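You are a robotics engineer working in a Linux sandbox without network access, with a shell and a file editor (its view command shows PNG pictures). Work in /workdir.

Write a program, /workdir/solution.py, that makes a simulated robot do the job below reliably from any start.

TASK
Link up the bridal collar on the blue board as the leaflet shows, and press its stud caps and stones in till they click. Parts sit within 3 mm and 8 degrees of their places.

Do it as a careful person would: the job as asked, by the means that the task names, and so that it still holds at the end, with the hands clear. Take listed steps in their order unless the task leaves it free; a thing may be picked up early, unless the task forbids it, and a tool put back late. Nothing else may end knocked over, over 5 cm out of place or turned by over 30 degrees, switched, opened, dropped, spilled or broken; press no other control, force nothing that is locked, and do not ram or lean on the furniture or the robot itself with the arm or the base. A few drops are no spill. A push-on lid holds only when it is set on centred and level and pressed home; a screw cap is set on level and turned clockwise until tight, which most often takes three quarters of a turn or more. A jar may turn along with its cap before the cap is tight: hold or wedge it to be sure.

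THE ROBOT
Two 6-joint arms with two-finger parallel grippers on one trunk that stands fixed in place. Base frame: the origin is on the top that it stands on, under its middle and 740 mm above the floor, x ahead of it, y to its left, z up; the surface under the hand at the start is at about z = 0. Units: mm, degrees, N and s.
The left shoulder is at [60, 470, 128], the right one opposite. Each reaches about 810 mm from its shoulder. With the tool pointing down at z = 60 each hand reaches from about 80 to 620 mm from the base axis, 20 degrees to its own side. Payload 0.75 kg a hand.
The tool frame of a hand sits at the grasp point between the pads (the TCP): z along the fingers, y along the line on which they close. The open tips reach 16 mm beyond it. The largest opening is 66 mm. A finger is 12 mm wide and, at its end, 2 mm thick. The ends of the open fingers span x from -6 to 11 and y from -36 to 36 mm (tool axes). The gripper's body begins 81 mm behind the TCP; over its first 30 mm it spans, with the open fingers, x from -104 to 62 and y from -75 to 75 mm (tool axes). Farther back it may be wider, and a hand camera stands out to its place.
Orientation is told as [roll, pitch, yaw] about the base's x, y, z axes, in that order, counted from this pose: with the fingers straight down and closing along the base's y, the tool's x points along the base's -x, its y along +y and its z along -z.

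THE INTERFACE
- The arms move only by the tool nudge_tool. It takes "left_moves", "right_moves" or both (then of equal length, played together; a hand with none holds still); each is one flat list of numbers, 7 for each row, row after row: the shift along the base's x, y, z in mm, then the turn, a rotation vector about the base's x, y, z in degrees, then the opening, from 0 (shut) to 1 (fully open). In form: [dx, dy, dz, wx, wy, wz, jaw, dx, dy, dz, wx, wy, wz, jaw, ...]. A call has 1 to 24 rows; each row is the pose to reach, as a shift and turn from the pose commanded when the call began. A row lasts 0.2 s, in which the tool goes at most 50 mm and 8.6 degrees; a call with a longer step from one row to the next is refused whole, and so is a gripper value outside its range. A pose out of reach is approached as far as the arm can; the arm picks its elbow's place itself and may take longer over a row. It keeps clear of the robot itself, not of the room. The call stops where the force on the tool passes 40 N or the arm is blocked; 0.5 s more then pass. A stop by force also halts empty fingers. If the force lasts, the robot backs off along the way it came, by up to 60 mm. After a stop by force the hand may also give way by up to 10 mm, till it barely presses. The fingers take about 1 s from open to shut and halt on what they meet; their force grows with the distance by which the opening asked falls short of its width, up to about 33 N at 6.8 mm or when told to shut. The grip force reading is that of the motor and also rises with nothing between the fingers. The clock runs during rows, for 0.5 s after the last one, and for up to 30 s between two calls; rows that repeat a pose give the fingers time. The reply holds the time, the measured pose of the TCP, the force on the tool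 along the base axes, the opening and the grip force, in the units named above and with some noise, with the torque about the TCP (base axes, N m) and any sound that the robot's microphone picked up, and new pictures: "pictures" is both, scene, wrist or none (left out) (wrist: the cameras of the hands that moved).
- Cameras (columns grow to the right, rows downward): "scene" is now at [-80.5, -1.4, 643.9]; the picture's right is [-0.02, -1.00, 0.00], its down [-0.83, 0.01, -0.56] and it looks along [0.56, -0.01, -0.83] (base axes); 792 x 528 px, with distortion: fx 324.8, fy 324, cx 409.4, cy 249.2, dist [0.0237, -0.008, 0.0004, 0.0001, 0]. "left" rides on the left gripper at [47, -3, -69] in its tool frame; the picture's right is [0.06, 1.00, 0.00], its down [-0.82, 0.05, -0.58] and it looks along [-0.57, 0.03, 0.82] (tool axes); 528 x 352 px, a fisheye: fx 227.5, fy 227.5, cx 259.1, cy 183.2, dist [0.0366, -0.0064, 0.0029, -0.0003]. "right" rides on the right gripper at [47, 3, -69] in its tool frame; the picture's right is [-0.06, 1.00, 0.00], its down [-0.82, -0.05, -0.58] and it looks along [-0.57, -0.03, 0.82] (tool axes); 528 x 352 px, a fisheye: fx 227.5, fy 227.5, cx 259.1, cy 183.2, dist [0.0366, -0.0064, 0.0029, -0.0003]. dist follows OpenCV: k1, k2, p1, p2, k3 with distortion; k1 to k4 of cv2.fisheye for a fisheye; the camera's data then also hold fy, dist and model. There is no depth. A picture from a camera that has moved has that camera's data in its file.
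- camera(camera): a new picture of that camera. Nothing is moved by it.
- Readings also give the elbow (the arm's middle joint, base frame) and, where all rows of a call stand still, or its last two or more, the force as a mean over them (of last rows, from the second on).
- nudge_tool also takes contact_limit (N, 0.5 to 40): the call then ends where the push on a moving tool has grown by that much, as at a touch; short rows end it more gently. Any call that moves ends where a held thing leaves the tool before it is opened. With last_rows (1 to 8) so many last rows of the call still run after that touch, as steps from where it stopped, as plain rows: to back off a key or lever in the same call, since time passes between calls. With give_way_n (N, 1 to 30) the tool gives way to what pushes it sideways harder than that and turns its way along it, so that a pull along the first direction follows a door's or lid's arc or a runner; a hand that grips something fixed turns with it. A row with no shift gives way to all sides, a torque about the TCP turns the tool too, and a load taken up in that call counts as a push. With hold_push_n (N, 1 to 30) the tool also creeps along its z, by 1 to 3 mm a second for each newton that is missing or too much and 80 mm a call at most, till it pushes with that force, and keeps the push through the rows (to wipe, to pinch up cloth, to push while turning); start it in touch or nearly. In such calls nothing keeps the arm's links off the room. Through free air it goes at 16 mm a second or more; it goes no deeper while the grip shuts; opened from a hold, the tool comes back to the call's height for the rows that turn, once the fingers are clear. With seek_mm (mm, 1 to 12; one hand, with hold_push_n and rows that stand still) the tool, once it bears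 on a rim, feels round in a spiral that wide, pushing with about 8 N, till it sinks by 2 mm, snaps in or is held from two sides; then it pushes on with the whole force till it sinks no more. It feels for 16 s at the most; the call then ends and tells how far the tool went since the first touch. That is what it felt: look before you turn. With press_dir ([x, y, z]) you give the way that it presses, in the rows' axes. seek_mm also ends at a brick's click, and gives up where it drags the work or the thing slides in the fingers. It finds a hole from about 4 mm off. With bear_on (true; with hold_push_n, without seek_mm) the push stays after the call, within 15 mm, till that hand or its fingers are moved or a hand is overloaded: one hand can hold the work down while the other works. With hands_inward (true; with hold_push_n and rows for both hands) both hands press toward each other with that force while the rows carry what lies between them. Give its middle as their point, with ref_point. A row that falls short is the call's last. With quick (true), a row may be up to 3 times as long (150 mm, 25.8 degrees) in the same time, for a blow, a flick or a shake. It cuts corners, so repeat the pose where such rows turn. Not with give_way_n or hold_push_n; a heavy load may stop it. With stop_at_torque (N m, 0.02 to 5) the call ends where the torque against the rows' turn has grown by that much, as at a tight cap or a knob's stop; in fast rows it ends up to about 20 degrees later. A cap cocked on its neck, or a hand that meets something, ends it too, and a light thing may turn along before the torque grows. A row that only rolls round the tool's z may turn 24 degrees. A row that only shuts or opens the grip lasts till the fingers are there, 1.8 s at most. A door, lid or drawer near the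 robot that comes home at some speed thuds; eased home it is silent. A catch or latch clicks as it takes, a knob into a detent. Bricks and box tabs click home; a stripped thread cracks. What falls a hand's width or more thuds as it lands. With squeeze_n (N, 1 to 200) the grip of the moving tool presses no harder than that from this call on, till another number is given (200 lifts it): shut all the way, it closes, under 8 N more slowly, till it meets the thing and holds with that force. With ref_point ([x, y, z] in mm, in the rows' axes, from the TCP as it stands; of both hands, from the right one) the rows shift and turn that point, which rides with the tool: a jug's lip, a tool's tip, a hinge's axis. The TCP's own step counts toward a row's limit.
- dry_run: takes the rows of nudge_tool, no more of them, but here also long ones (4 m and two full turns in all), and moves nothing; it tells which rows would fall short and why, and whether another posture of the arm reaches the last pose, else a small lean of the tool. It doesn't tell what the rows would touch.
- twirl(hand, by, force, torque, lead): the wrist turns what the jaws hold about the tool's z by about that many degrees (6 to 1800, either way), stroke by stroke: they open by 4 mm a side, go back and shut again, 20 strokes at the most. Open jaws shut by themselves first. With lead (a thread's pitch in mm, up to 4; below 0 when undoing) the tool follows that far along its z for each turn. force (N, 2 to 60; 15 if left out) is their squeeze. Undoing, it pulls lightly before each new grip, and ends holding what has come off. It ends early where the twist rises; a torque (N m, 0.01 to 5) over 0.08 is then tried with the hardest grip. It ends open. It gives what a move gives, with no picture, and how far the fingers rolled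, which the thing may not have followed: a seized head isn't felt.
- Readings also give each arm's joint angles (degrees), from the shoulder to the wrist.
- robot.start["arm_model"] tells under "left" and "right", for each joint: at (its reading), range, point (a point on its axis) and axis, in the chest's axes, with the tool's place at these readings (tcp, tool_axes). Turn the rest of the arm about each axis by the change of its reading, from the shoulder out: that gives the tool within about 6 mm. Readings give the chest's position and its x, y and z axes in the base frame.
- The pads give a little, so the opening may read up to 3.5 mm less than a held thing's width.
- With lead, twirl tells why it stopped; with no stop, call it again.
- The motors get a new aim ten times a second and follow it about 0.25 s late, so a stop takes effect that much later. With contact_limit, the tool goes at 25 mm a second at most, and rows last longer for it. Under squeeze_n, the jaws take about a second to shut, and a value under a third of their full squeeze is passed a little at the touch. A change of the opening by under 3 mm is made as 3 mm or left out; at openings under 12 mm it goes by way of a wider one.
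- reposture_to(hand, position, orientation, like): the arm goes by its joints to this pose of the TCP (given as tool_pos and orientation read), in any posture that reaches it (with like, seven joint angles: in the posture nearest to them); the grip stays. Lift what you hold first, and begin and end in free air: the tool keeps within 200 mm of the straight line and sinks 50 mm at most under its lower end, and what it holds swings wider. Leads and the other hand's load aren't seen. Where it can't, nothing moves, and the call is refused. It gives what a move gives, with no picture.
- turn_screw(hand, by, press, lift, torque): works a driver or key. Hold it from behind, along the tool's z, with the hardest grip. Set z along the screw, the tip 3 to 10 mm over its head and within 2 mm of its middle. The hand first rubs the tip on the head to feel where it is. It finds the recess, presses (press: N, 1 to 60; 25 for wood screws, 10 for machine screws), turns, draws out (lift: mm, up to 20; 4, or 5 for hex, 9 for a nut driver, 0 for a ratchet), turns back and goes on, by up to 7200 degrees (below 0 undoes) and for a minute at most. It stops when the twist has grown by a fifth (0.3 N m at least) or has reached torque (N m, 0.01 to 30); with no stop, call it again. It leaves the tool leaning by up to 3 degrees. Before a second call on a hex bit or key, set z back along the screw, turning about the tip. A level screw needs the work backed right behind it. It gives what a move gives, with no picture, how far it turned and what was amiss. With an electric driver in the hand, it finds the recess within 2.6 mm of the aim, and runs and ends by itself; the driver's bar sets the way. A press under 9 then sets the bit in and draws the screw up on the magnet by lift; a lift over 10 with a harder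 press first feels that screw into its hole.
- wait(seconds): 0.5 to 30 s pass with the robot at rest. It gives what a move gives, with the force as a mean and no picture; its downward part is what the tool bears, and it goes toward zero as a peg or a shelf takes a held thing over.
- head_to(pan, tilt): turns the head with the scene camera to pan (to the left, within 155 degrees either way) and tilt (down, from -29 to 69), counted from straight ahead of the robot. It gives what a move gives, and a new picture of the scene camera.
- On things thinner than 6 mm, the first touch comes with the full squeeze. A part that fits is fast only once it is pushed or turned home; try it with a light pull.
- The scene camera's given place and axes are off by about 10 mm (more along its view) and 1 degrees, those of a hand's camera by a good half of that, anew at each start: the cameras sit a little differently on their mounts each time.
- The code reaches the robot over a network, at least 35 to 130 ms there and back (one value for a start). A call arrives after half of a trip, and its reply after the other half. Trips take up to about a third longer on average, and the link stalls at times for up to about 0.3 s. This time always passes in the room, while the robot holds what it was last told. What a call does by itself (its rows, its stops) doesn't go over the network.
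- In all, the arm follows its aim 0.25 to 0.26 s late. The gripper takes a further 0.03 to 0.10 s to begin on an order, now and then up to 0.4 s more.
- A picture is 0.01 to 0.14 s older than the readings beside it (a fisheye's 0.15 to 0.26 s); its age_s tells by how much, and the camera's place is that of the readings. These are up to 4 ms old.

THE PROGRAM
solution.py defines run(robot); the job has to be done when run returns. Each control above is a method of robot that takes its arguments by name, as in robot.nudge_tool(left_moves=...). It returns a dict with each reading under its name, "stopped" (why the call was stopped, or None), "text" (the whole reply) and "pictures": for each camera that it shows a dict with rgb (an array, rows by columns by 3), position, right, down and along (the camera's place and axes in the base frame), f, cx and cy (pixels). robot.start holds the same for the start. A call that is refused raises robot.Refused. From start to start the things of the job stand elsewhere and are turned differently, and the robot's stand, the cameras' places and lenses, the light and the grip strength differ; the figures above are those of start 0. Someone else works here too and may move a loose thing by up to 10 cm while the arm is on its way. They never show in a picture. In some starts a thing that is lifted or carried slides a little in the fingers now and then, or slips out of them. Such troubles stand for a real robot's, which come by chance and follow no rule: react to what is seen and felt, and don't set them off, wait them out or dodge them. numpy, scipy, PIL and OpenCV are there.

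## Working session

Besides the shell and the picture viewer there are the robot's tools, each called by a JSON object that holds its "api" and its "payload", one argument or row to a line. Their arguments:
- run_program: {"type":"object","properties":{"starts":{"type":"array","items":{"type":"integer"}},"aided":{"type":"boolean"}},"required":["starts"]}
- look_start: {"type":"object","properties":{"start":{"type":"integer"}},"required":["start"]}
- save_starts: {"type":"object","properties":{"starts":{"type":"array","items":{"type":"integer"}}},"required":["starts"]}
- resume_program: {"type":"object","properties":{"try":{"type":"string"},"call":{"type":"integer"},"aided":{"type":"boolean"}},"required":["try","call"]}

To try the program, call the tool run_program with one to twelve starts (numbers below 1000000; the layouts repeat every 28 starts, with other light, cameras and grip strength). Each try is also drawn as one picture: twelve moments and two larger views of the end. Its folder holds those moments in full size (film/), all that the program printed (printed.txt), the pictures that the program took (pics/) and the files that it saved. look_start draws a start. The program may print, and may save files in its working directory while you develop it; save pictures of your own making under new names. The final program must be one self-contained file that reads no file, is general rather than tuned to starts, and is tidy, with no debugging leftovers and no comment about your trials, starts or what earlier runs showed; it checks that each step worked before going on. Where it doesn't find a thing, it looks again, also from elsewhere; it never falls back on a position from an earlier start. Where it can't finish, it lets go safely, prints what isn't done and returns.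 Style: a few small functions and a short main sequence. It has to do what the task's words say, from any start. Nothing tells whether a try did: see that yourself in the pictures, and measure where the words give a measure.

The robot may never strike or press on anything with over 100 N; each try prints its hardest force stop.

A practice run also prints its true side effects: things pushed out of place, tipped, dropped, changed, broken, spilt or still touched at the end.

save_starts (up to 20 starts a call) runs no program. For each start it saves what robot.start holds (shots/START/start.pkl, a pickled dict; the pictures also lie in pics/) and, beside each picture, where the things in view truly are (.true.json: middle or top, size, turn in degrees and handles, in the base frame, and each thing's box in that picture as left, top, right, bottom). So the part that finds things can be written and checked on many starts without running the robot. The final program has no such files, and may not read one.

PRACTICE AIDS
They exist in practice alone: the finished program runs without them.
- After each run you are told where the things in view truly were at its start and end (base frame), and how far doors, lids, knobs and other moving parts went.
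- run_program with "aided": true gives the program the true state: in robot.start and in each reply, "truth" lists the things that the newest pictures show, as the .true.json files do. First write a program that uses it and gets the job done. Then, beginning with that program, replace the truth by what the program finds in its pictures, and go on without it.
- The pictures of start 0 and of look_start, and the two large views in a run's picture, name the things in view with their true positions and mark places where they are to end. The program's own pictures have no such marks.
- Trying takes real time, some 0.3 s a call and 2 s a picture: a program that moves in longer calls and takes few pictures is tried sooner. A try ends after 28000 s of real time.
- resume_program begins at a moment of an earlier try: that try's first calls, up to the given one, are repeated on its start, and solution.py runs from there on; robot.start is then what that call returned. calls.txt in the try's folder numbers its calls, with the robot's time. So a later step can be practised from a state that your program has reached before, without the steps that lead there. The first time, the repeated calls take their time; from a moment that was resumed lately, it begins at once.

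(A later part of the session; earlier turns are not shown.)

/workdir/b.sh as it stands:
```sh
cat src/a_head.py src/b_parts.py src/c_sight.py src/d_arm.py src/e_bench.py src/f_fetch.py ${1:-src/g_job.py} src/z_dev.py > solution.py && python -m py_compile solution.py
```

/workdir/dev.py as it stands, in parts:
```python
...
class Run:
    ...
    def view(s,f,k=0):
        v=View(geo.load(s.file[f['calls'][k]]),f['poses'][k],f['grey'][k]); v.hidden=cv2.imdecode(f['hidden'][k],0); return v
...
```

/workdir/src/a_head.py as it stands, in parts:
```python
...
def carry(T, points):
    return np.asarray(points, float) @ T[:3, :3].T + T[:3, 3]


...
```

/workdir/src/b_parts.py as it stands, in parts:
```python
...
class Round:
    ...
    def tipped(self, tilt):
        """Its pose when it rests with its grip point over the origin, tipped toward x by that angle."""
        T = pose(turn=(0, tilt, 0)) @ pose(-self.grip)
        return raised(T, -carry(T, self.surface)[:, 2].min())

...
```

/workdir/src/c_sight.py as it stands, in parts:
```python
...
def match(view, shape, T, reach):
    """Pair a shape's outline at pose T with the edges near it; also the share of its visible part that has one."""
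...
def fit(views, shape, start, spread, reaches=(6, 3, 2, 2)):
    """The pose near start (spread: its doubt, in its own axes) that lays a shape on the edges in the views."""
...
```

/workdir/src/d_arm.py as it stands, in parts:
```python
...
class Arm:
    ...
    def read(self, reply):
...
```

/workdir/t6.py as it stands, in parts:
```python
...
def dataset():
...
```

```bash
cd /workdir && cat t7.py t6.py src/x_drop.py t_plan.py summ.py dev.py subs.py src/x_dry.py; ls; ls runs
```

```text
exec(open('t6.py').read().split("if __name__")[0])
def agreement(view, part, T):
    _, points, pixels, normals, _ = match(view, part, T, 3)
    miss = ((pixels - view.pixels(carry(T, points))) * normals).sum(1)
    return np.exp(-(miss - np.median(miss)) ** 2 / 0.5).sum()/60
D=[e for e in dataset() if e['slant']==0]; ims=[]; t0=time.time()
for e in sorted(D,key=lambda e:(e['part'].name,e['tilt'])):
    v,p=e['view'],e['part']; T=e['fit']
    T=spot_round(v,p,e['T'][:3,3],30)[0][1] if np.linalg.norm(gap(T,e['T']))>30 else T
    S,_=fit([v],p,T,(3,3,2,0,0,0)); a=agreement(v,p,S)
    L=[fit([v],p,T@flat(0,0,0,yaw)@p.tipped(90),(2,3,3,10,0,0),(4,2,2))[0] for yaw in range(0,360,20)]
    sc=[agreement(v,p,X) for X in L]; k=int(np.argmax(sc)); ax=L[k][:3,2]
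    rev=max([s for s,X in zip(sc,L) if X[:3,2]@ax<0.7]+[0])
    pts,col=v.from_above(S[:3,3]+(0,0,p.height-2),p.radius,0.5); r=np.linalg.norm(pts[...,:2]-S[:2,3],axis=-1)/p.radius
    m=col.mean(-1); ins=m[r<0.7]
    print(e['run'],e['call'],p.name,e['tilt'],'stand %.2f lie %.2f other %.2f'%(a,sc[k],rev),'LIE' if sc[k]>a else '   ','glint %.2f'%((ins.max()-np.median(ins))/np.median(ins)),'bore %.2f'%(np.median(m[r<0.3])/np.median(m[(r>0.5)&(r<0.8)])),'med %.2f'%np.median(ins),'| %.2f %.2f %.2f'%(m[r<0.45].mean()-m[(r>0.7)&(r<0.85)].mean(),col.min(-1)[r<0.6].max()-np.median(col.min(-1)[(r>0.7)&(r<0.85)]), np.percentile(m[r<0.4],90)/np.median(m[(r>0.7)&(r<0.85)])))
    im=cv2.resize(show(v,[(p,L[k] if sc[k]>a else S)]+([(np.array([[0,0,z] for z in range(10,22)]),L[k])] if sc[k]>a else []),carry(e['fit'],(0,0,7)),30,2),(130,130)); cv2.putText(im,'%s %d %d'%(e['run'],e['call'],e['tilt']),(2,11),0,.4,(0,255,255)); ims.append(im)
mont(ims,11,'v/a.png',1); print(time.time()-t0)
exec(open('dev.py').read())
def dataset():
    D=[]
    for d in sorted(glob.glob('runs/025_*')):
        R=Run(d[5:]); N=open(d+'/notes.txt').read().split('\n')
        sl={int(l[1:l.index(']')]):int(l.split()[4]) for l in N if ' view ' in l}
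        for f in R.fits:
            if f['by']=='run':
                c=f['calls'][0]; p=SH[f['shape']]; tr=[t for t in R.log[c][2]['truth'] if t['name'][:3]==p.name[:3]]
                if not tr: continue
                t=min(tr,key=lambda t:np.linalg.norm(f['T'][:2,3]-t['centre'][:2]))
                D.append(dict(run=d[14:],call=c,part=p,slant=sl[c],tilt=t['tilt'],yaw=t['yaw'],T=f['start'],view=R.view(f),fit=f['T'],centre=t['centre']))
    return D
if __name__=='__main__':
    D=dataset()
    for s in (0,60):
        ims=[]
        for e in sorted(D,key=lambda e:(e['part'].name,e['tilt'])):
            if e['slant']==s:
                im=cv2.resize(show(e['view'],[],carry(e['fit'],(0,0,7)),30,2),(130,130)); cv2.putText(im,'%s %d %d'%(e['run'],e['call'],e['tilt']),(2,11),0,.4,(0,255,255)); ims.append(im)
        print(len(ims)); mont(ims,11,'v/s%d.png'%s,1)

def viewpoint(bench, arm, T, slant):
    """A hand pose from which its camera looks at T from close by, at that angle to the upright."""
    eye = T @ pose((0, 0, 7), (0, -slant, 0)) @ pose((0, 0, 115))
    tilt = pose(turn=(0, 14 - 0.7 * slant, 0))
    hand = pose((inv(T) @ eye)[:3, 3] - (tilt @ arm.mount)[:3, 3]) @ tilt
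    obstacles = near(bench.obstacles(), T)
    hands = [T @ flat(0, 0, 0, yaw) @ hand for yaw in range(0, 360, 15)]
    return cheapest((strain(arm, H, FULL_OPENING, obstacles), H) for H in hands)


def run(robot):
    bench = Bench(robot)
    for arm in bench.arms: arm.anchor()
    survey(bench)
    for arm in bench.arms: tie_to_board(bench, arm)
    view = bench.scene()
    rng = np.random.default_rng(int(abs(bench.board[1, 3]) * 10))
    todo = [(p, T) for p, n in ((CAP, 4), (WHITE, 2), (RED, 1), (BLUE, 2), (GREEN, 2)) for T in bench.loose(view, p, (270, 0), (360, 740))[:n]]
    for part, T in todo:
        for again in range(2):
          try:
            bench.last_spot = T
            goal = bench.board @ flat(rng.uniform(-90, 90), rng.uniform(-70, 30))
            if rng.random() < 0.5: goal = flat(rng.uniform(150, 330), bench.board[1, 3] - rng.uniform(170, 260))
            arm, place = fetch(bench, part, [goal @ flat(0, 0, 0, yaw) for yaw in range(0, 360, 15)])
            G = raised(place, rng.uniform(40, 60)) @ inv(arm.held)
            G = min((G @ pose(turn=(0, s * 32, 0)) for s in (1, -1)), key=lambda H: strain(arm, H, 30, bench.obstacles()))
            arm.travel(G, 10); arm.set_opening(66); arm.part = None
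            robot.wait(seconds=2)
            T = bench.last_spot = place
            _, T, _ = find(bench, part, [place])
            for slant in (0, 60):
                cost, H = viewpoint(bench, arm, T, slant)
                if cost < 40:
                    v = look_from(bench, arm, H)
                    fit([v], part, T, (3, 3, 0, 0, 0, 0))
                    note("view", part.name, slant, cost, H[:3, 3])
            tr = [t for t in LOG[-1][2]['truth'] if t['name'][:3] == part.name[:3]]
            if min(tr, key=lambda t: np.linalg.norm(T[:2, 3] - t['centre'][:2]))['tilt'] > 20: 
                bench.seated.append((part, T))
                break
          except Trouble as why:
            note("TROUBLE", why)
            tidy_up(bench)


def tidy_up(bench):
    for arm in bench.arms:
        if arm.hand()[2, 3] < SAFE_HEIGHT:
            let_go(arm)
    bench.make_way()
# kinematic dry run of the whole job on saved starts
exec(open('dev.py').read())
def note(*a): pass
for f in 'e_bench f_fetch g_job'.split(): exec(open(f'src/{f}.py').read())
N={'long pendant plate':PENDANT,'left end plate':LEFT_END,'right end plate':RIGHT_END,'link plate':LINK,'stud cap':CAP,'red cabochon':RED,'white cabochon':WHITE,'green cabochon':GREEN,'blue cabochon':BLUE}
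OFF={PENDANT:(0.5,32.5),LINK:(-.5,13),RIGHT_END:(-16,8),LEFT_END:(16,8)}
def fake(i):
    class R: start=pickle.load(open(f'shots/{i}/start.pkl','rb')); Refused=KeyError
    b=Bench(R); c=geo.load(f'shots/{i}/pics/000_scene.png'); T=geo.campose(c)
    v=View(c,T); v=View(c,T,grey_of(v,-330)); B,sh=spot_board(v); b.board=flat(*B[:2,3],FELT_HEIGHT,yaw_of(B)); v.T=b.board@inv(B)@v.T; b.leaflets=spot_leaflets(v,b.board)
    tr=json.load(open(f'shots/{i}/pics/000_scene.true.json'))['things']
    th=[(N[t['name']],flat(*t['centre'][:2],0,t['yaw'])@flat(*OFF.get(N[t['name']],(0,0)))) for t in tr if t['name'] in N]
    if i==27 and len(th)<16: th.append((BLUE,flat(97,-599,0)))
    return b,th
ST={}
def follow(s,path,free=True):
    b=ST['b']; tall=np.r_[b.leaflets,ring((0,0,0),35,range(0,330,15))]
    for q in path:
        H=s.hand(q); c=clearance(H,s.opening,near(tall,H)); r=np.linalg.norm((H[:3,3]-s.shoulder)[:2])
        if c<ST['min'][0]: ST['min']=(round(c),ST['step'],s.side,H[:3,3].round())
        ST['q']=np.maximum(ST['q'],abs(q)); ST['n']+=1
    s.q=s.aim=path[-1]
Arm.follow=follow; Arm.bear=lambda s,T,f:(follow(s,[s.joints(T)]),setattr(s,'clicks',s.clicks+1))
def so(s,o): s.opening=min(o,66); s.width=s.opening
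Arm.set_opening=so; Arm.look=lambda s,masked=True:ST['v']; Arm.holds=lambda s:s.part is not None and s.opening==0
class V:
    def without(s,*a): return s
ST['v']=V(); measure=lambda v,p,T:T; check_hold=lambda *a,**k:True; Bench.refresh=lambda *a:0; Bench.board_in=lambda s,v:s.board
def find(bench,part,places):
    T=bench.last_spot
    if T is None:
        bench.make_way(); k=[j for j,(p,_) in enumerate(ST['th']) if p is part][0]; T=ST['th'].pop(k)[1]
    cl=np.concatenate([np.zeros((0,3))]+[np.insert(carry(S,np.insert(p.rim,2,0,1))[:,:2],2,12,1) for p,S in ST['th'] if apart(S,T)<120])
    c,held,arm,g=plan(bench,bench.arms,part,T,places); look_from(bench,arm,backed(T@inv(held),60))
    c,held,arm,g=plan(bench,[arm],part,T,places,cl)
    ST['relay']+=g is not places
    if c>16 or tilt_of(held)>21: print('    ',part.name,T[:3,3].round(),arm.side,round(c,1),'lean',round(tilt_of(held)),'direct' if g is places else 'relay')
    return arm,T,cl
if __name__=='__main__':
  for i in range(int(sys.argv[1]),int(sys.argv[2])):
    b,th=fake(i); ST.update(b=b,th=th,min=(999,),q=np.zeros(6),n=0,relay=0); t=time.time()
    for st in list_steps(b)[3:]:
        ST['step']=st[0]
        try: st[1](b,*st[2:])
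        except (Trouble,IndexError) as e: print('    FAIL',st[0],e)
        b.last_spot=b.arms[0].part=b.arms[1].part=None
    print(i,'board',b.board[:2,3].round(),'relays',ST['relay'],'min',ST['min'],'qmax',ST['q'].round(),'cpu',round(time.time()-t),flush=True)
# summary of tries: python summ.py 022
import sys,glob,re,numpy as np
for d in sorted(glob.glob(f'runs/{sys.argv[1]}_*'),key=lambda d:int(d.split('start')[1])):
    L=open(d+'/notes.txt').read().split('\n')
    def vec(l,k=0): return np.array(re.findall(r'\[([-\d. e+]+)\]',l[l.index(']')+1:])[k].split(),float)
    gz=[vec(l)[2] for l in L if ' at grasp' in l]
    lands=[];n=0
    for l in L:
        if ' land ' in l: n+=1
        elif n: lands.append(n); n=0
    laid=[vec(l) for l in L if ' laid ' in l]
    hs=[float(l.split(']')[-1].split()[0]) for l in L if ' in hand' in l]
    sl=[l[:110] for l in L if ' in hand' in l and float(l.split(']')[-1].split()[0])>.65 and (np.abs(vec(l)[:3]).max()>1.5 or np.abs(vec(l)[3:]).max()>3)]
    print(d[5:],'grasp z %.1f..%.1f'%(min(gz),max(gz)),'lands',lands,'laid max %.1f mm %.1f deg'%(max(np.hypot(*v[:2]) for v in laid),max(abs(v[5]) for v in laid)),'low holds',sum(h<.65 for h in hs))
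    for l in sl: print('     ',l)
import geo, json, time, sys, glob, pickle
for f in 'a_head b_parts c_sight d_arm'.split(): exec(open(f'src/{f}.py').read())
from mont import mont
from plot import plot
np.set_printoptions(precision=2,suppress=True,linewidth=200)
SH={p.name:p for p in (PENDANT,LEFT_END,RIGHT_END,LINK,CAP,WHITE,RED,BLUE,GREEN)}; SH.update(line=MARKS,blue=FELT_EDGE,dark=finger_edges(66))
def show(v,items,centre=None,half=60,scale=4,gain=110):
    im=np.clip(v.rgb*gain,0,255).astype(np.uint8); im[...,2][v.hidden>0]//=2
    im=cv2.resize(im,None,fx=scale,fy=scale,interpolation=cv2.INTER_CUBIC)
    for k,(shape,T) in enumerate(items):
        P=shape if isinstance(shape,np.ndarray) else shape.outline(carry(inv(T),v.T[:3,3]))[0]
        for u in v.pixels(carry(T,P)): cv2.circle(im,tuple(((u+.5)*scale-.5).round().astype(int)),1,[(255,0,255),(0,255,255),(255,255,255)][k%3],-1)
    if centre is not None:
        im=cv2.getRectSubPix(im,(2*half*scale,)*2,tuple(float(round(a)) for a in (v.pixels(centre)+.5)*scale))
    return im[:,:,::-1].copy()
class Run:
    def __init__(s,n):
        s.dir=glob.glob(f'runs/{n}*')[0]; s.log=pickle.load(open(s.dir+'/log.pkl','rb')); s.fits=pickle.load(open(s.dir+'/fits.pkl','rb'))
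        fs=[f for f in sorted(glob.glob(s.dir+'/pics/*.png'),key=lambda f:int(f.split('/')[-1].split('_')[0])) if not f.split('/')[-1].startswith('000_')]
        cs=[i for i,l in enumerate(s.log) if i for c in l[2]['pictures']]; s.file=dict(zip(cs,fs))
    def view(s,f,k=0):
        v=View(geo.load(s.file[f['calls'][k]]),f['poses'][k],f['grey'][k]); v.hidden=cv2.imdecode(f['hidden'][k],0); return v
    def tile(s,f,half=None,size=300):
        sh=SH[f['shape']]; half=half or (30 if isinstance(sh,Round) else 100); v=s.view(f,-1)
        im=show(v,[(sh,f['T'])],carry(f['T'],(0,0,6) if isinstance(sh,Round) else (0,-15,0)),half,max(1,round(size/2/half))); im=cv2.resize(im,(size,size),interpolation=cv2.INTER_AREA)
        cv2.putText(im,'%d %s %.2f'%(f['calls'][-1],f['by'],f['share']),(3,13),0,.45,(0,255,255)); return im
    def joints(s,side):
        class R: start=dict(s.log[0][2],pictures={side:s.log[0][2]['pictures'][side]})
        A=Arm(R,side); C=A.forward(A.q)@pose(TOOL_POINT); out=[]
        for i,(name,kw,r) in enumerate(s.log):
            if side+'_moves' in kw:
                for m in np.array(kw[side+'_moves']).reshape(-1,7):
                    T=C.copy(); T[:3,:3]=pose(turn=m[3:6])[:3,:3]@C[:3,:3]; T[:3,3]+=m[:3]
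                C=T; A.read(r); out.append((i,A.inverse(C@pose(-TOOL_POINT)),A.q.copy(),r))
                if r['stopped']: C=A.forward(A.q)@pose(TOOL_POINT)
        return A,out
def sub(path, *pairs):
    s=open(path).read()
    for a,b in pairs:
        assert s.count(a)==1,(path,a,s.count(a))
        s=s.replace(a,b)
    open(path,'w').write(s)

def run(robot):
    import re
    bench = Bench(robot)
    arm = bench.arms[1]
    arm.park()
    def tool(q):
        return arm.forward(q) @ pose(TOOL_POINT)
    for bearing, z in ((68, 6), (68, 12), (0, 6), (108, 6)):
      for yaw in (0, 15, -15, 30) if (bearing, z) == (68, 6) else (0,):
        out = []
        for lean in (0, 10, 20, 30, 40, 50):
            Ts = [flat(60, -470, 0, bearing) @ pose((r, 0, z), (0, lean, 0)) @ flat(0, 0, 0, yaw) for r in (260, *range(165, 98, -3))]
            rows = [np.r_[gap(tool(arm.joints(T)), tool(arm.aim)), 0.4] for T in Ts]
            t = robot._r.dry_run(right_moves=np.ravel(rows).tolist())['text']
            k = re.search(r'\(row (\d+): (.{12})', t)
            out.append((165 - 3 * (int(k[1]) - 3), k[2]) if k else 'ok')
        print(bearing, z, yaw, out)
    for yaw in (45, 60, 90, 120, 150, 170):
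        out = []
        for lean in (0, 10, 20, 30):
            Ts = [flat(60, -470, 0, 0) @ pose((r, 0, 6), (0, lean, 0)) @ flat(0, 0, 0, yaw) for r in (260, *range(200, 110, -4))]
            rows = [np.r_[gap(tool(arm.joints(T)), tool(arm.aim)), 0.4] for T in Ts]
            t = robot._r.dry_run(right_moves=np.ravel(rows).tolist())['text']
            k = re.search(r'\(row (\d+): (.{12})', t)
            out.append((200 - 4 * (int(k[1]) - 3), k[2]) if k else 'ok')
        print(yaw, out)
__pycache__
armfit.py
b.sh
ba_board.pkl
ba_board.py
ba_fing.pkl
ba_fing.py
ba_plate.pkl
ba_plate.py
bezfit.py
cams005.pkl
dev.py
explib.py
geo.py
jj.py
jl.py
mont.py
old
ov.py
pic.py
pics
plot.py
runs
shots
solution.py
src
start0
subs.py
summ.py
t1.py
t2.py
t3.py
t4.py
t5.py
t6.py
t7.py
t8.py
t_main.py
t_plan.py
t_scene.py
t_servo.py
t_w2.py
t_wrist.py
v
002_start1
004_start1
005_start1
006_start1
007_start1
008_start2
009_start2
010_start2
011_start2
012_start2
013_start1
014_start1
015_start23
016_start23
017_start1
018_start1
019_start1
019_start2
020_start3
021_start3
021_start4
022_start1
022_start13
022_start21
022_start23
022_start26
022_start27
022_start5
022_start6
023_start5
024_start21
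024_start3
024_start6
025_start13
025_start2
025_start3
025_start6
```

View /workdir/start0/pics/000_scene.png

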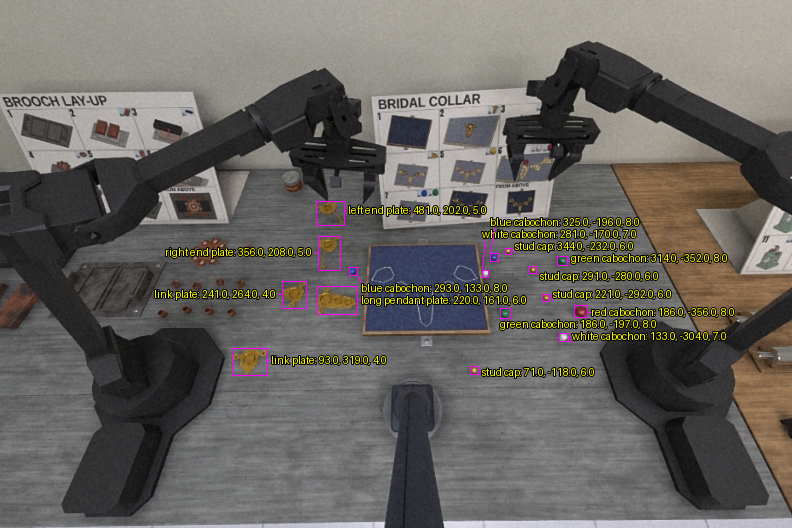

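```bash
cd /workdir && sh b.sh; for s in 5 21 26 27 1 6 13 23; do echo == $s; grep -E "TROUBLE|REPLY" runs/022_start$s/notes.txt | cut -c1-170 | head -14; done; cat t8.py
```

```text
== 5
[76] TROUBLE the right end plate is no longer there
[410] TROUBLE the red stone has not clicked in
[446] REPLY t=733.7 ['left hand out of reach, approached as far as the arm can: row 19 (row 19: joint 5 at its end (1 is at the shoulder); short by 5.0 mm and 0.0 degrees
[451] REPLY t=738.1 ['left hand out of reach, approached as far as the arm can: row 2 (row 2: joint 5 at its end (1 is at the shoulder); short by 18.0 mm and 1.0 degrees)
[456] REPLY t=745.6 ["left hand out of reach, approached as far as the arm can: row 2 (row 2: the arm would meet the robot's body; short by 17.0 mm and 7.0 degrees)"]
[457] REPLY t=746.8 ["left hand out of reach, approached as far as the arm can: row 3 (row 3: the arm would meet the robot's body; short by 8.0 mm and 4.0 degrees)"]
[458] REPLY t=747.6 ["left hand out of reach, approached as far as the arm can: row 1 (row 1: the arm would meet the robot's body; short by 15.0 mm and 7.0 degrees)"]
[459] REPLY t=752.0 ['right hand out of reach, approached as far as the arm can: row 19 (row 19: joint 5 at its end (1 is at the shoulder); short by 12.0 mm and 3.0 degre
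[460] REPLY t=753.0 ['right hand out of reach, approached as far as the arm can: row 2 (row 2: joint 5 at its end (1 is at the shoulder); short by 12.0 mm and 1.0 degrees
[467] REPLY t=759.5 ['right hand out of reach, approached as far as the arm can: row 3 (row 3: joint 5 at its end (1 is at the shoulder); short by 18.0 mm and 3.0 degrees
[472] REPLY t=767.6 ["right hand out of reach, approached as far as the arm can: row 1 (row 1: the arm would meet the robot's body; short by 21.0 mm and 7.0 degrees)"]
[473] REPLY t=768.4 ["right hand out of reach, approached as far as the arm can: row 1 (row 1: the arm would meet the robot's body; short by 24.0 mm and 7.0 degrees)"]
[474] REPLY t=769.2 ["left hand out of reach, approached as far as the arm can: row 1 (row 1: the arm would meet the robot's body; short by 11.0 mm and 5.0 degrees)"]
[475] REPLY t=770.1 ["left hand out of reach, approached as far as the arm can: row 1 (row 1: the arm would meet the robot's body; short by 20.0 mm and 5.0 degrees)"]
== 21
[130] TROUBLE the left end plate is no longer there
[315] TROUBLE no hand can bring the stud cap to its place
[330] TROUBLE no hand can bring the stud cap to its place
[345] TROUBLE no hand can bring the stud cap to its place
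[360] TROUBLE no hand can bring the stud cap to its place
[375] TROUBLE no hand can bring the stud cap to its place
[390] TROUBLE no hand can bring the stud cap to its place
== 26
[272] REPLY t=424.7 ['stopped in row 1 (right hand): the held thing left the tool; the commanded pose is now the measured one']
[272] TROUBLE the right arm was stopped: stopped in row 1 (right hand): the held thing left the tool; the commanded pose is now the measured one
[323] TROUBLE the stud cap was not found
[371] TROUBLE the stud cap was not found
[409] REPLY t=721.7 ['left hand out of reach, approached as far as the arm can: row 1 (row 1: joint 5 at its end (1 is at the shoulder); short by 11.0 mm and 0.0 degrees)
[413] REPLY t=728.3 ["left hand out of reach, approached as far as the arm can: row 1 (row 1: the arm would meet the robot's body; short by 28.0 mm and 7.0 degrees)"]
[414] REPLY t=729.7 ["left hand out of reach, approached as far as the arm can: row 4 (row 4: the arm would meet the robot's body; short by 19.0 mm and 7.0 degrees)"]
[415] REPLY t=730.5 ["left hand out of reach, approached as far as the arm can: row 1 (row 1: the arm would meet the robot's body; short by 21.0 mm and 7.0 degrees)"]
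[419] REPLY t=741.9 ["left hand out of reach, approached as far as the arm can: row 1 (row 1: the arm would meet the robot's body; short by 12.0 mm and 4.0 degrees)"]
[420] REPLY t=742.7 ["left hand out of reach, approached as far as the arm can: row 1 (row 1: the arm would meet the robot's body; short by 15.0 mm and 3.0 degrees)"]
[421] REPLY t=744.7 ['left hand out of reach, approached as far as the arm can: row 7 (row 7: joint 4 at its end (1 is at the shoulder); short by 21.0 mm and 4.0 degrees)
[422] REPLY t=745.5 ['left hand out of reach, approached as far as the arm can: row 1 (row 1: joint 4 at its end (1 is at the shoulder); short by 31.0 mm and 8.0 degrees)
[423] REPLY t=746.3 ['left hand out of reach, approached as far as the arm can: row 1 (row 1: joint 4 at its end (1 is at the shoulder); short by 4.0 mm and 7.0 degrees)'
[424] REPLY t=747.1 ['left hand out of reach, approached as far as the arm can: row 1 (row 1: joint 4 at its end (1 is at the shoulder); short by 3.0 mm and 6.0 degrees)'
== 27
[101] REPLY t=186.1 ['left hand out of reach, approached as far as the arm can: row 19 (row 19: joint 5 at its end (1 is at the shoulder); short by 5.0 mm and 1.0 degrees
[105] REPLY t=189.9 ['left hand out of reach, approached as far as the arm can: row 3 (row 3: joint 5 at its end (1 is at the shoulder); short by 16.0 mm and 0.0 degrees)
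[109] REPLY t=195.9 ["left hand out of reach, approached as far as the arm can: row 6 (row 6: the arm would meet the robot's body; short by 7.0 mm and 3.0 degrees)"]
[110] REPLY t=196.7 ["left hand out of reach, approached as far as the arm can: row 1 (row 1: the arm would meet the robot's body; short by 18.0 mm and 7.0 degrees)"]
[111] REPLY t=197.7 ["left hand out of reach, approached as far as the arm can: row 2 (row 2: the arm would meet the robot's body; short by 18.0 mm and 8.0 degrees)"]
[112] REPLY t=198.4 ["left hand out of reach, approached as far as the arm can: row 1 (row 1: the arm would meet the robot's body; short by 17.0 mm and 7.0 degrees)"]
[137] REPLY t=227.7 ["left hand out of reach, approached as far as the arm can: row 1 (row 1: the arm would meet the robot's body; short by 17.0 mm and 7.0 degrees)"]
[138] REPLY t=228.5 ["left hand out of reach, approached as far as the arm can: row 1 (row 1: the arm would meet the robot's body; short by 30.0 mm and 7.0 degrees)"]
[139] REPLY t=229.2 ["left hand out of reach, approached as far as the arm can: row 1 (row 1: the arm would meet the robot's body; short by 16.0 mm and 5.0 degrees)"]
[140] REPLY t=230.0 ["left hand out of reach, approached as far as the arm can: row 1 (row 1: the arm would meet the robot's body; short by 7.0 mm and 6.0 degrees)"]
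[141] REPLY t=230.8 ["left hand out of reach, approached as far as the arm can: row 1 (row 1: the arm would meet the robot's body; short by 2.0 mm and 6.0 degrees)"]
[143] REPLY t=233.7 ["left hand out of reach, approached as far as the arm can: row 3 (row 3: the arm would meet the robot's body; short by 17.0 mm and 5.0 degrees)"]
[144] REPLY t=234.9 ["left hand out of reach, approached as far as the arm can: row 3 (row 3: the arm would meet the robot's body; short by 34.0 mm and 8.0 degrees)", 'st
[144] TROUBLE the left arm was stopped: stopped in row 3 (left hand): the force on the tool passed its limit at 200 N (the readings are from after the stop); the commande
== 1
[116] REPLY t=188.8 ['stopped in row 15 (left hand): the held thing left the tool; the commanded pose is now the measured one']
[116] TROUBLE the left arm was stopped: stopped in row 15 (left hand): the held thing left the tool; the commanded pose is now the measured one
== 6
== 13
[257] TROUBLE the stud cap is no longer there
== 23
[388] REPLY t=577.8 ["right hand out of reach, approached as far as the arm can: row 2 (row 2: the arm would meet the robot's body; short by 5.0 mm and 0.0 degrees)"]
exec(open('dev.py').read())
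import warnings; warnings.simplefilter('ignore')
out={}
for n in ('021_start3','021_start4','022_start13','022_start23','022_start6','022_start1'):
    R=Run(n)
    for f in R.fits:
        p=SH[f['shape']]
        if isinstance(p,Round) and f['share']>0.6:
            v=R.view(f); T,s=fit([v],p,f['start'],f['spread'],(6,3,3,2,2))
            d=(inv(v.T)@T)[:3,3]-(inv(v.T)@f['T'])[:3,3]
            out.setdefault((p.name,f['by'][:4]),[]).append([*d,s-f['share'],s])
for k,v in sorted(out.items()):
    v=np.array(v); print(k,len(v),np.median(v,0),v.std(0),abs(v[:,:3]).max().round(2),v[:,4].min().round(2))
```

```bash
cd /workdir && cat > t9.py <<'E'
exec(open('t6.py').read().split("if __name__")[0])
def agreement(view, part, T):
    _, points, pixels, normals, _ = match(view, part, T, 3)
    miss = ((pixels - view.pixels(carry(T, points))) * normals).sum(1)
    return np.exp(-(miss - np.median(miss)) ** 2 / 0.5).sum()/60
D=dataset()
import collections
print(collections.Counter((e['part'].name,round(e['tilt']/90)*90) for e in D if e['slant']==0))
for e in sorted([e for e in D if e['slant']==60 and not 45<e['tilt']<135],key=lambda e:(e['part'].name,e['tilt'])):
    v,p=e['view'],e['part']; T=e['fit']
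    a=agreement(v,p,fit([v],p,T,(3,3,1,0,0,0))[0]); b=agreement(v,p,fit([v],p,T@p.tipped(180),(3,3,1,0,0,0))[0])
    print(e['run'],e['call'],p.name,e['tilt'],'up %.2f down %.2f'%(a,b))
E
python t9.py 2>&1 | tail -50; grep -h " bear " runs/022_start6/notes.txt | cut -c1-120 | head -30
```

```text
numpy/_core/fromnumeric.py:3860: RuntimeWarning: Mean of empty slice.
  return _methods._mean(a, axis=axis, dtype=dtype,
numpy/_core/_methods.py:144: RuntimeWarning: invalid value encountered in scalar divide
  ret = ret.dtype.type(ret / rcount)
Counter({('stud cap', 90): 11, ('white stone', 90): 7, ('blue stone', 0): 7, ('stud cap', 0): 5, ('green stone', 0): 4, ('red stone', 180): 3, ('green stone', 90): 3, ('white stone', 0): 3, ('blue stone', 180): 3, ('stud cap', 180): 2, ('green stone', 180): 2, ('white stone', 180): 1, ('red stone', 0): 1, ('red stone', 90): 1, ('blue stone', 90): 1})
13 220 blue stone 0 up 0.91 down 0.58
13 239 blue stone 0 up 0.88 down 0.64
13 259 blue stone 0 up 0.94 down 0.53
13 284 blue stone 0 up 0.87 down 0.60
2 348 blue stone 0 up 0.85 down 0.53
2 392 blue stone 0 up 0.85 down 0.60
3 297 blue stone 0 up 0.69 down 0.61
3 318 blue stone 0 up 0.89 down 0.70
3 338 blue stone 180 up 0.74 down 0.84
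6 289 blue stone 180 up 0.73 down 0.75
6 307 blue stone 180 up 0.29 down 0.25
13 324 green stone 0 up 0.82 down 0.35
3 357 green stone 0 up 0.79 down 0.47
3 384 green stone 0 up 0.74 down 0.39
3 414 green stone 0 up 0.75 down 0.27
6 355 green stone 169 up 0.46 down 0.35
2 454 green stone 180 up 0.60 down 0.69
2 301 red stone 0 up 0.92 down 0.64
6 272 red stone 170 up 0.53 down 0.58
13 203 red stone 180 up 0.70 down 0.79
3 272 red stone 180 up 0.68 down 0.71
2 93 stud cap 0 up 0.00 down 0.00
3 107 stud cap 0 up 0.94 down 0.73
6 106 stud cap 0 up 0.79 down 0.76
6 147 stud cap 0 up 0.92 down 0.79
6 164 stud cap 0 up 0.94 down 0.72
13 102 stud cap 180 up 0.78 down 0.95
6 129 stud cap 180 up 0.70 down 0.93
3 166 white stone 0 up 0.45 down 0.34
6 187 white stone 0 up 0.93 down 0.88
6 227 white stone 0 up 0.76 down 0.72
13 181 white stone 180 up 0.80 down 0.83
[210] bear 4 [-0.1  -0.07  0.39 -0.12  0.07 -0.02] [-1.2 -2.2  7.3] 1
[211] bear 11 [-0.05 -0.11  0.39  0.14 -0.12 -0.03] [-1.7 -1.2 13.8] 1
[233] bear 4 [ 0.08 -0.23  1.51  0.02  0.02  0.01] [0.6 1.3 9.1] 0
[234] bear 11 [ 0.5  -0.07  0.42  0.22  0.    0.  ] [ 2.9  5.3 16.2] 1
[256] bear 4 [-0.87  0.78  1.63  0.32 -0.05 -0.11] [ 0.4  2.9 11.2] 0
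[257] bear 11 [-1.08  0.46  0.73  0.24 -0.   -0.02] [-1.2 -1.1 15.6] 1
[282] bear 4 [0.   0.22 0.42 0.04 0.01 0.04] [ 2.7  5.5 10.9] 1
[283] bear 11 [ 0.03  0.25  0.44  0.16 -0.08  0.04] [ 1.   0.8 16.1] 1
[302] bear 4 [-0.37 -0.51  1.73 -0.09  0.   -0.12] [ 0.5 -0.3  8.1] 0
[303] bear 11 [-0.04  0.24  1.25  0.13 -0.06  0.07] [-0.2  0.6 12.6] 0
[304] bear 16 [-0.16 -0.12  0.34 -0.08 -0.01  0.08] [ 0.   2.9 19.1] 1
[325] bear 4 [ 0.22 -0.29  1.32 -0.02  0.08 -0.  ] [1.4 2.5 9.1] 0
[326] bear 11 [ 0.25 -0.06  1.02  0.09  0.   -0.  ] [ 0.5  3.1 15.1] 0
[327] bear 16 [-0.3  -0.29  0.12 -0.04  0.18 -0.  ] [-0.7  1.3 17.8] 1
[354] bear 4 [ 0.05  0.39  1.81  0.18 -0.18 -0.16] [ 1.1  3.3 12.1] 0
[355] bear 11 [-0.06 -0.12  0.81  0.11 -0.1  -0.16] [ 2.4  2.9 18.5] 1
[377] bear 4 [-0.08  0.32  1.41  0.   -0.17  0.02] [ 1.   2.9 12.1] 0
[378] bear 11 [-0.91 -0.6   0.91 -0.1  -0.07  0.02] [-3.  -2.8 15.4] 1
[415] bear 4 [-0.06  0.16  1.14  0.05  0.07  0.04] [ 0.9 -0.1  9.6] 0
[416] bear 11 [ 0.64 -0.22  0.55 -0.1  -0.08 -0.07] [ 1.9 -2.4 15.2] 0
[417] bear 16 [-0.41  0.39 -0.28  0.08  0.17  0.02] [-0.7  1.4 17.6] 1
[443] bear 4 [ 0.26  0.19  0.96  0.11 -0.06 -0.08] [ 2.5  1.2 13.4] 0
[444] bear 11 [ 0.08 -0.54  0.05  0.02 -0.11 -0.09] [ 0.2  0.6 16. ] 1
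[472] bear 4 [-0.04 -0.    1.29  0.19 -0.09 -0.04] [-2.9 -6.4  5.8] 0
[473] bear 11 [-0.05 -0.32  1.09  0.11 -0.03 -0.03] [-2.4 -6.5 10.7] 0
[474] bear 16 [ 0.29 -0.42 -0.02  0.13 -0.17 -0.04] [-0.3 -1.1 15. ] 1
```

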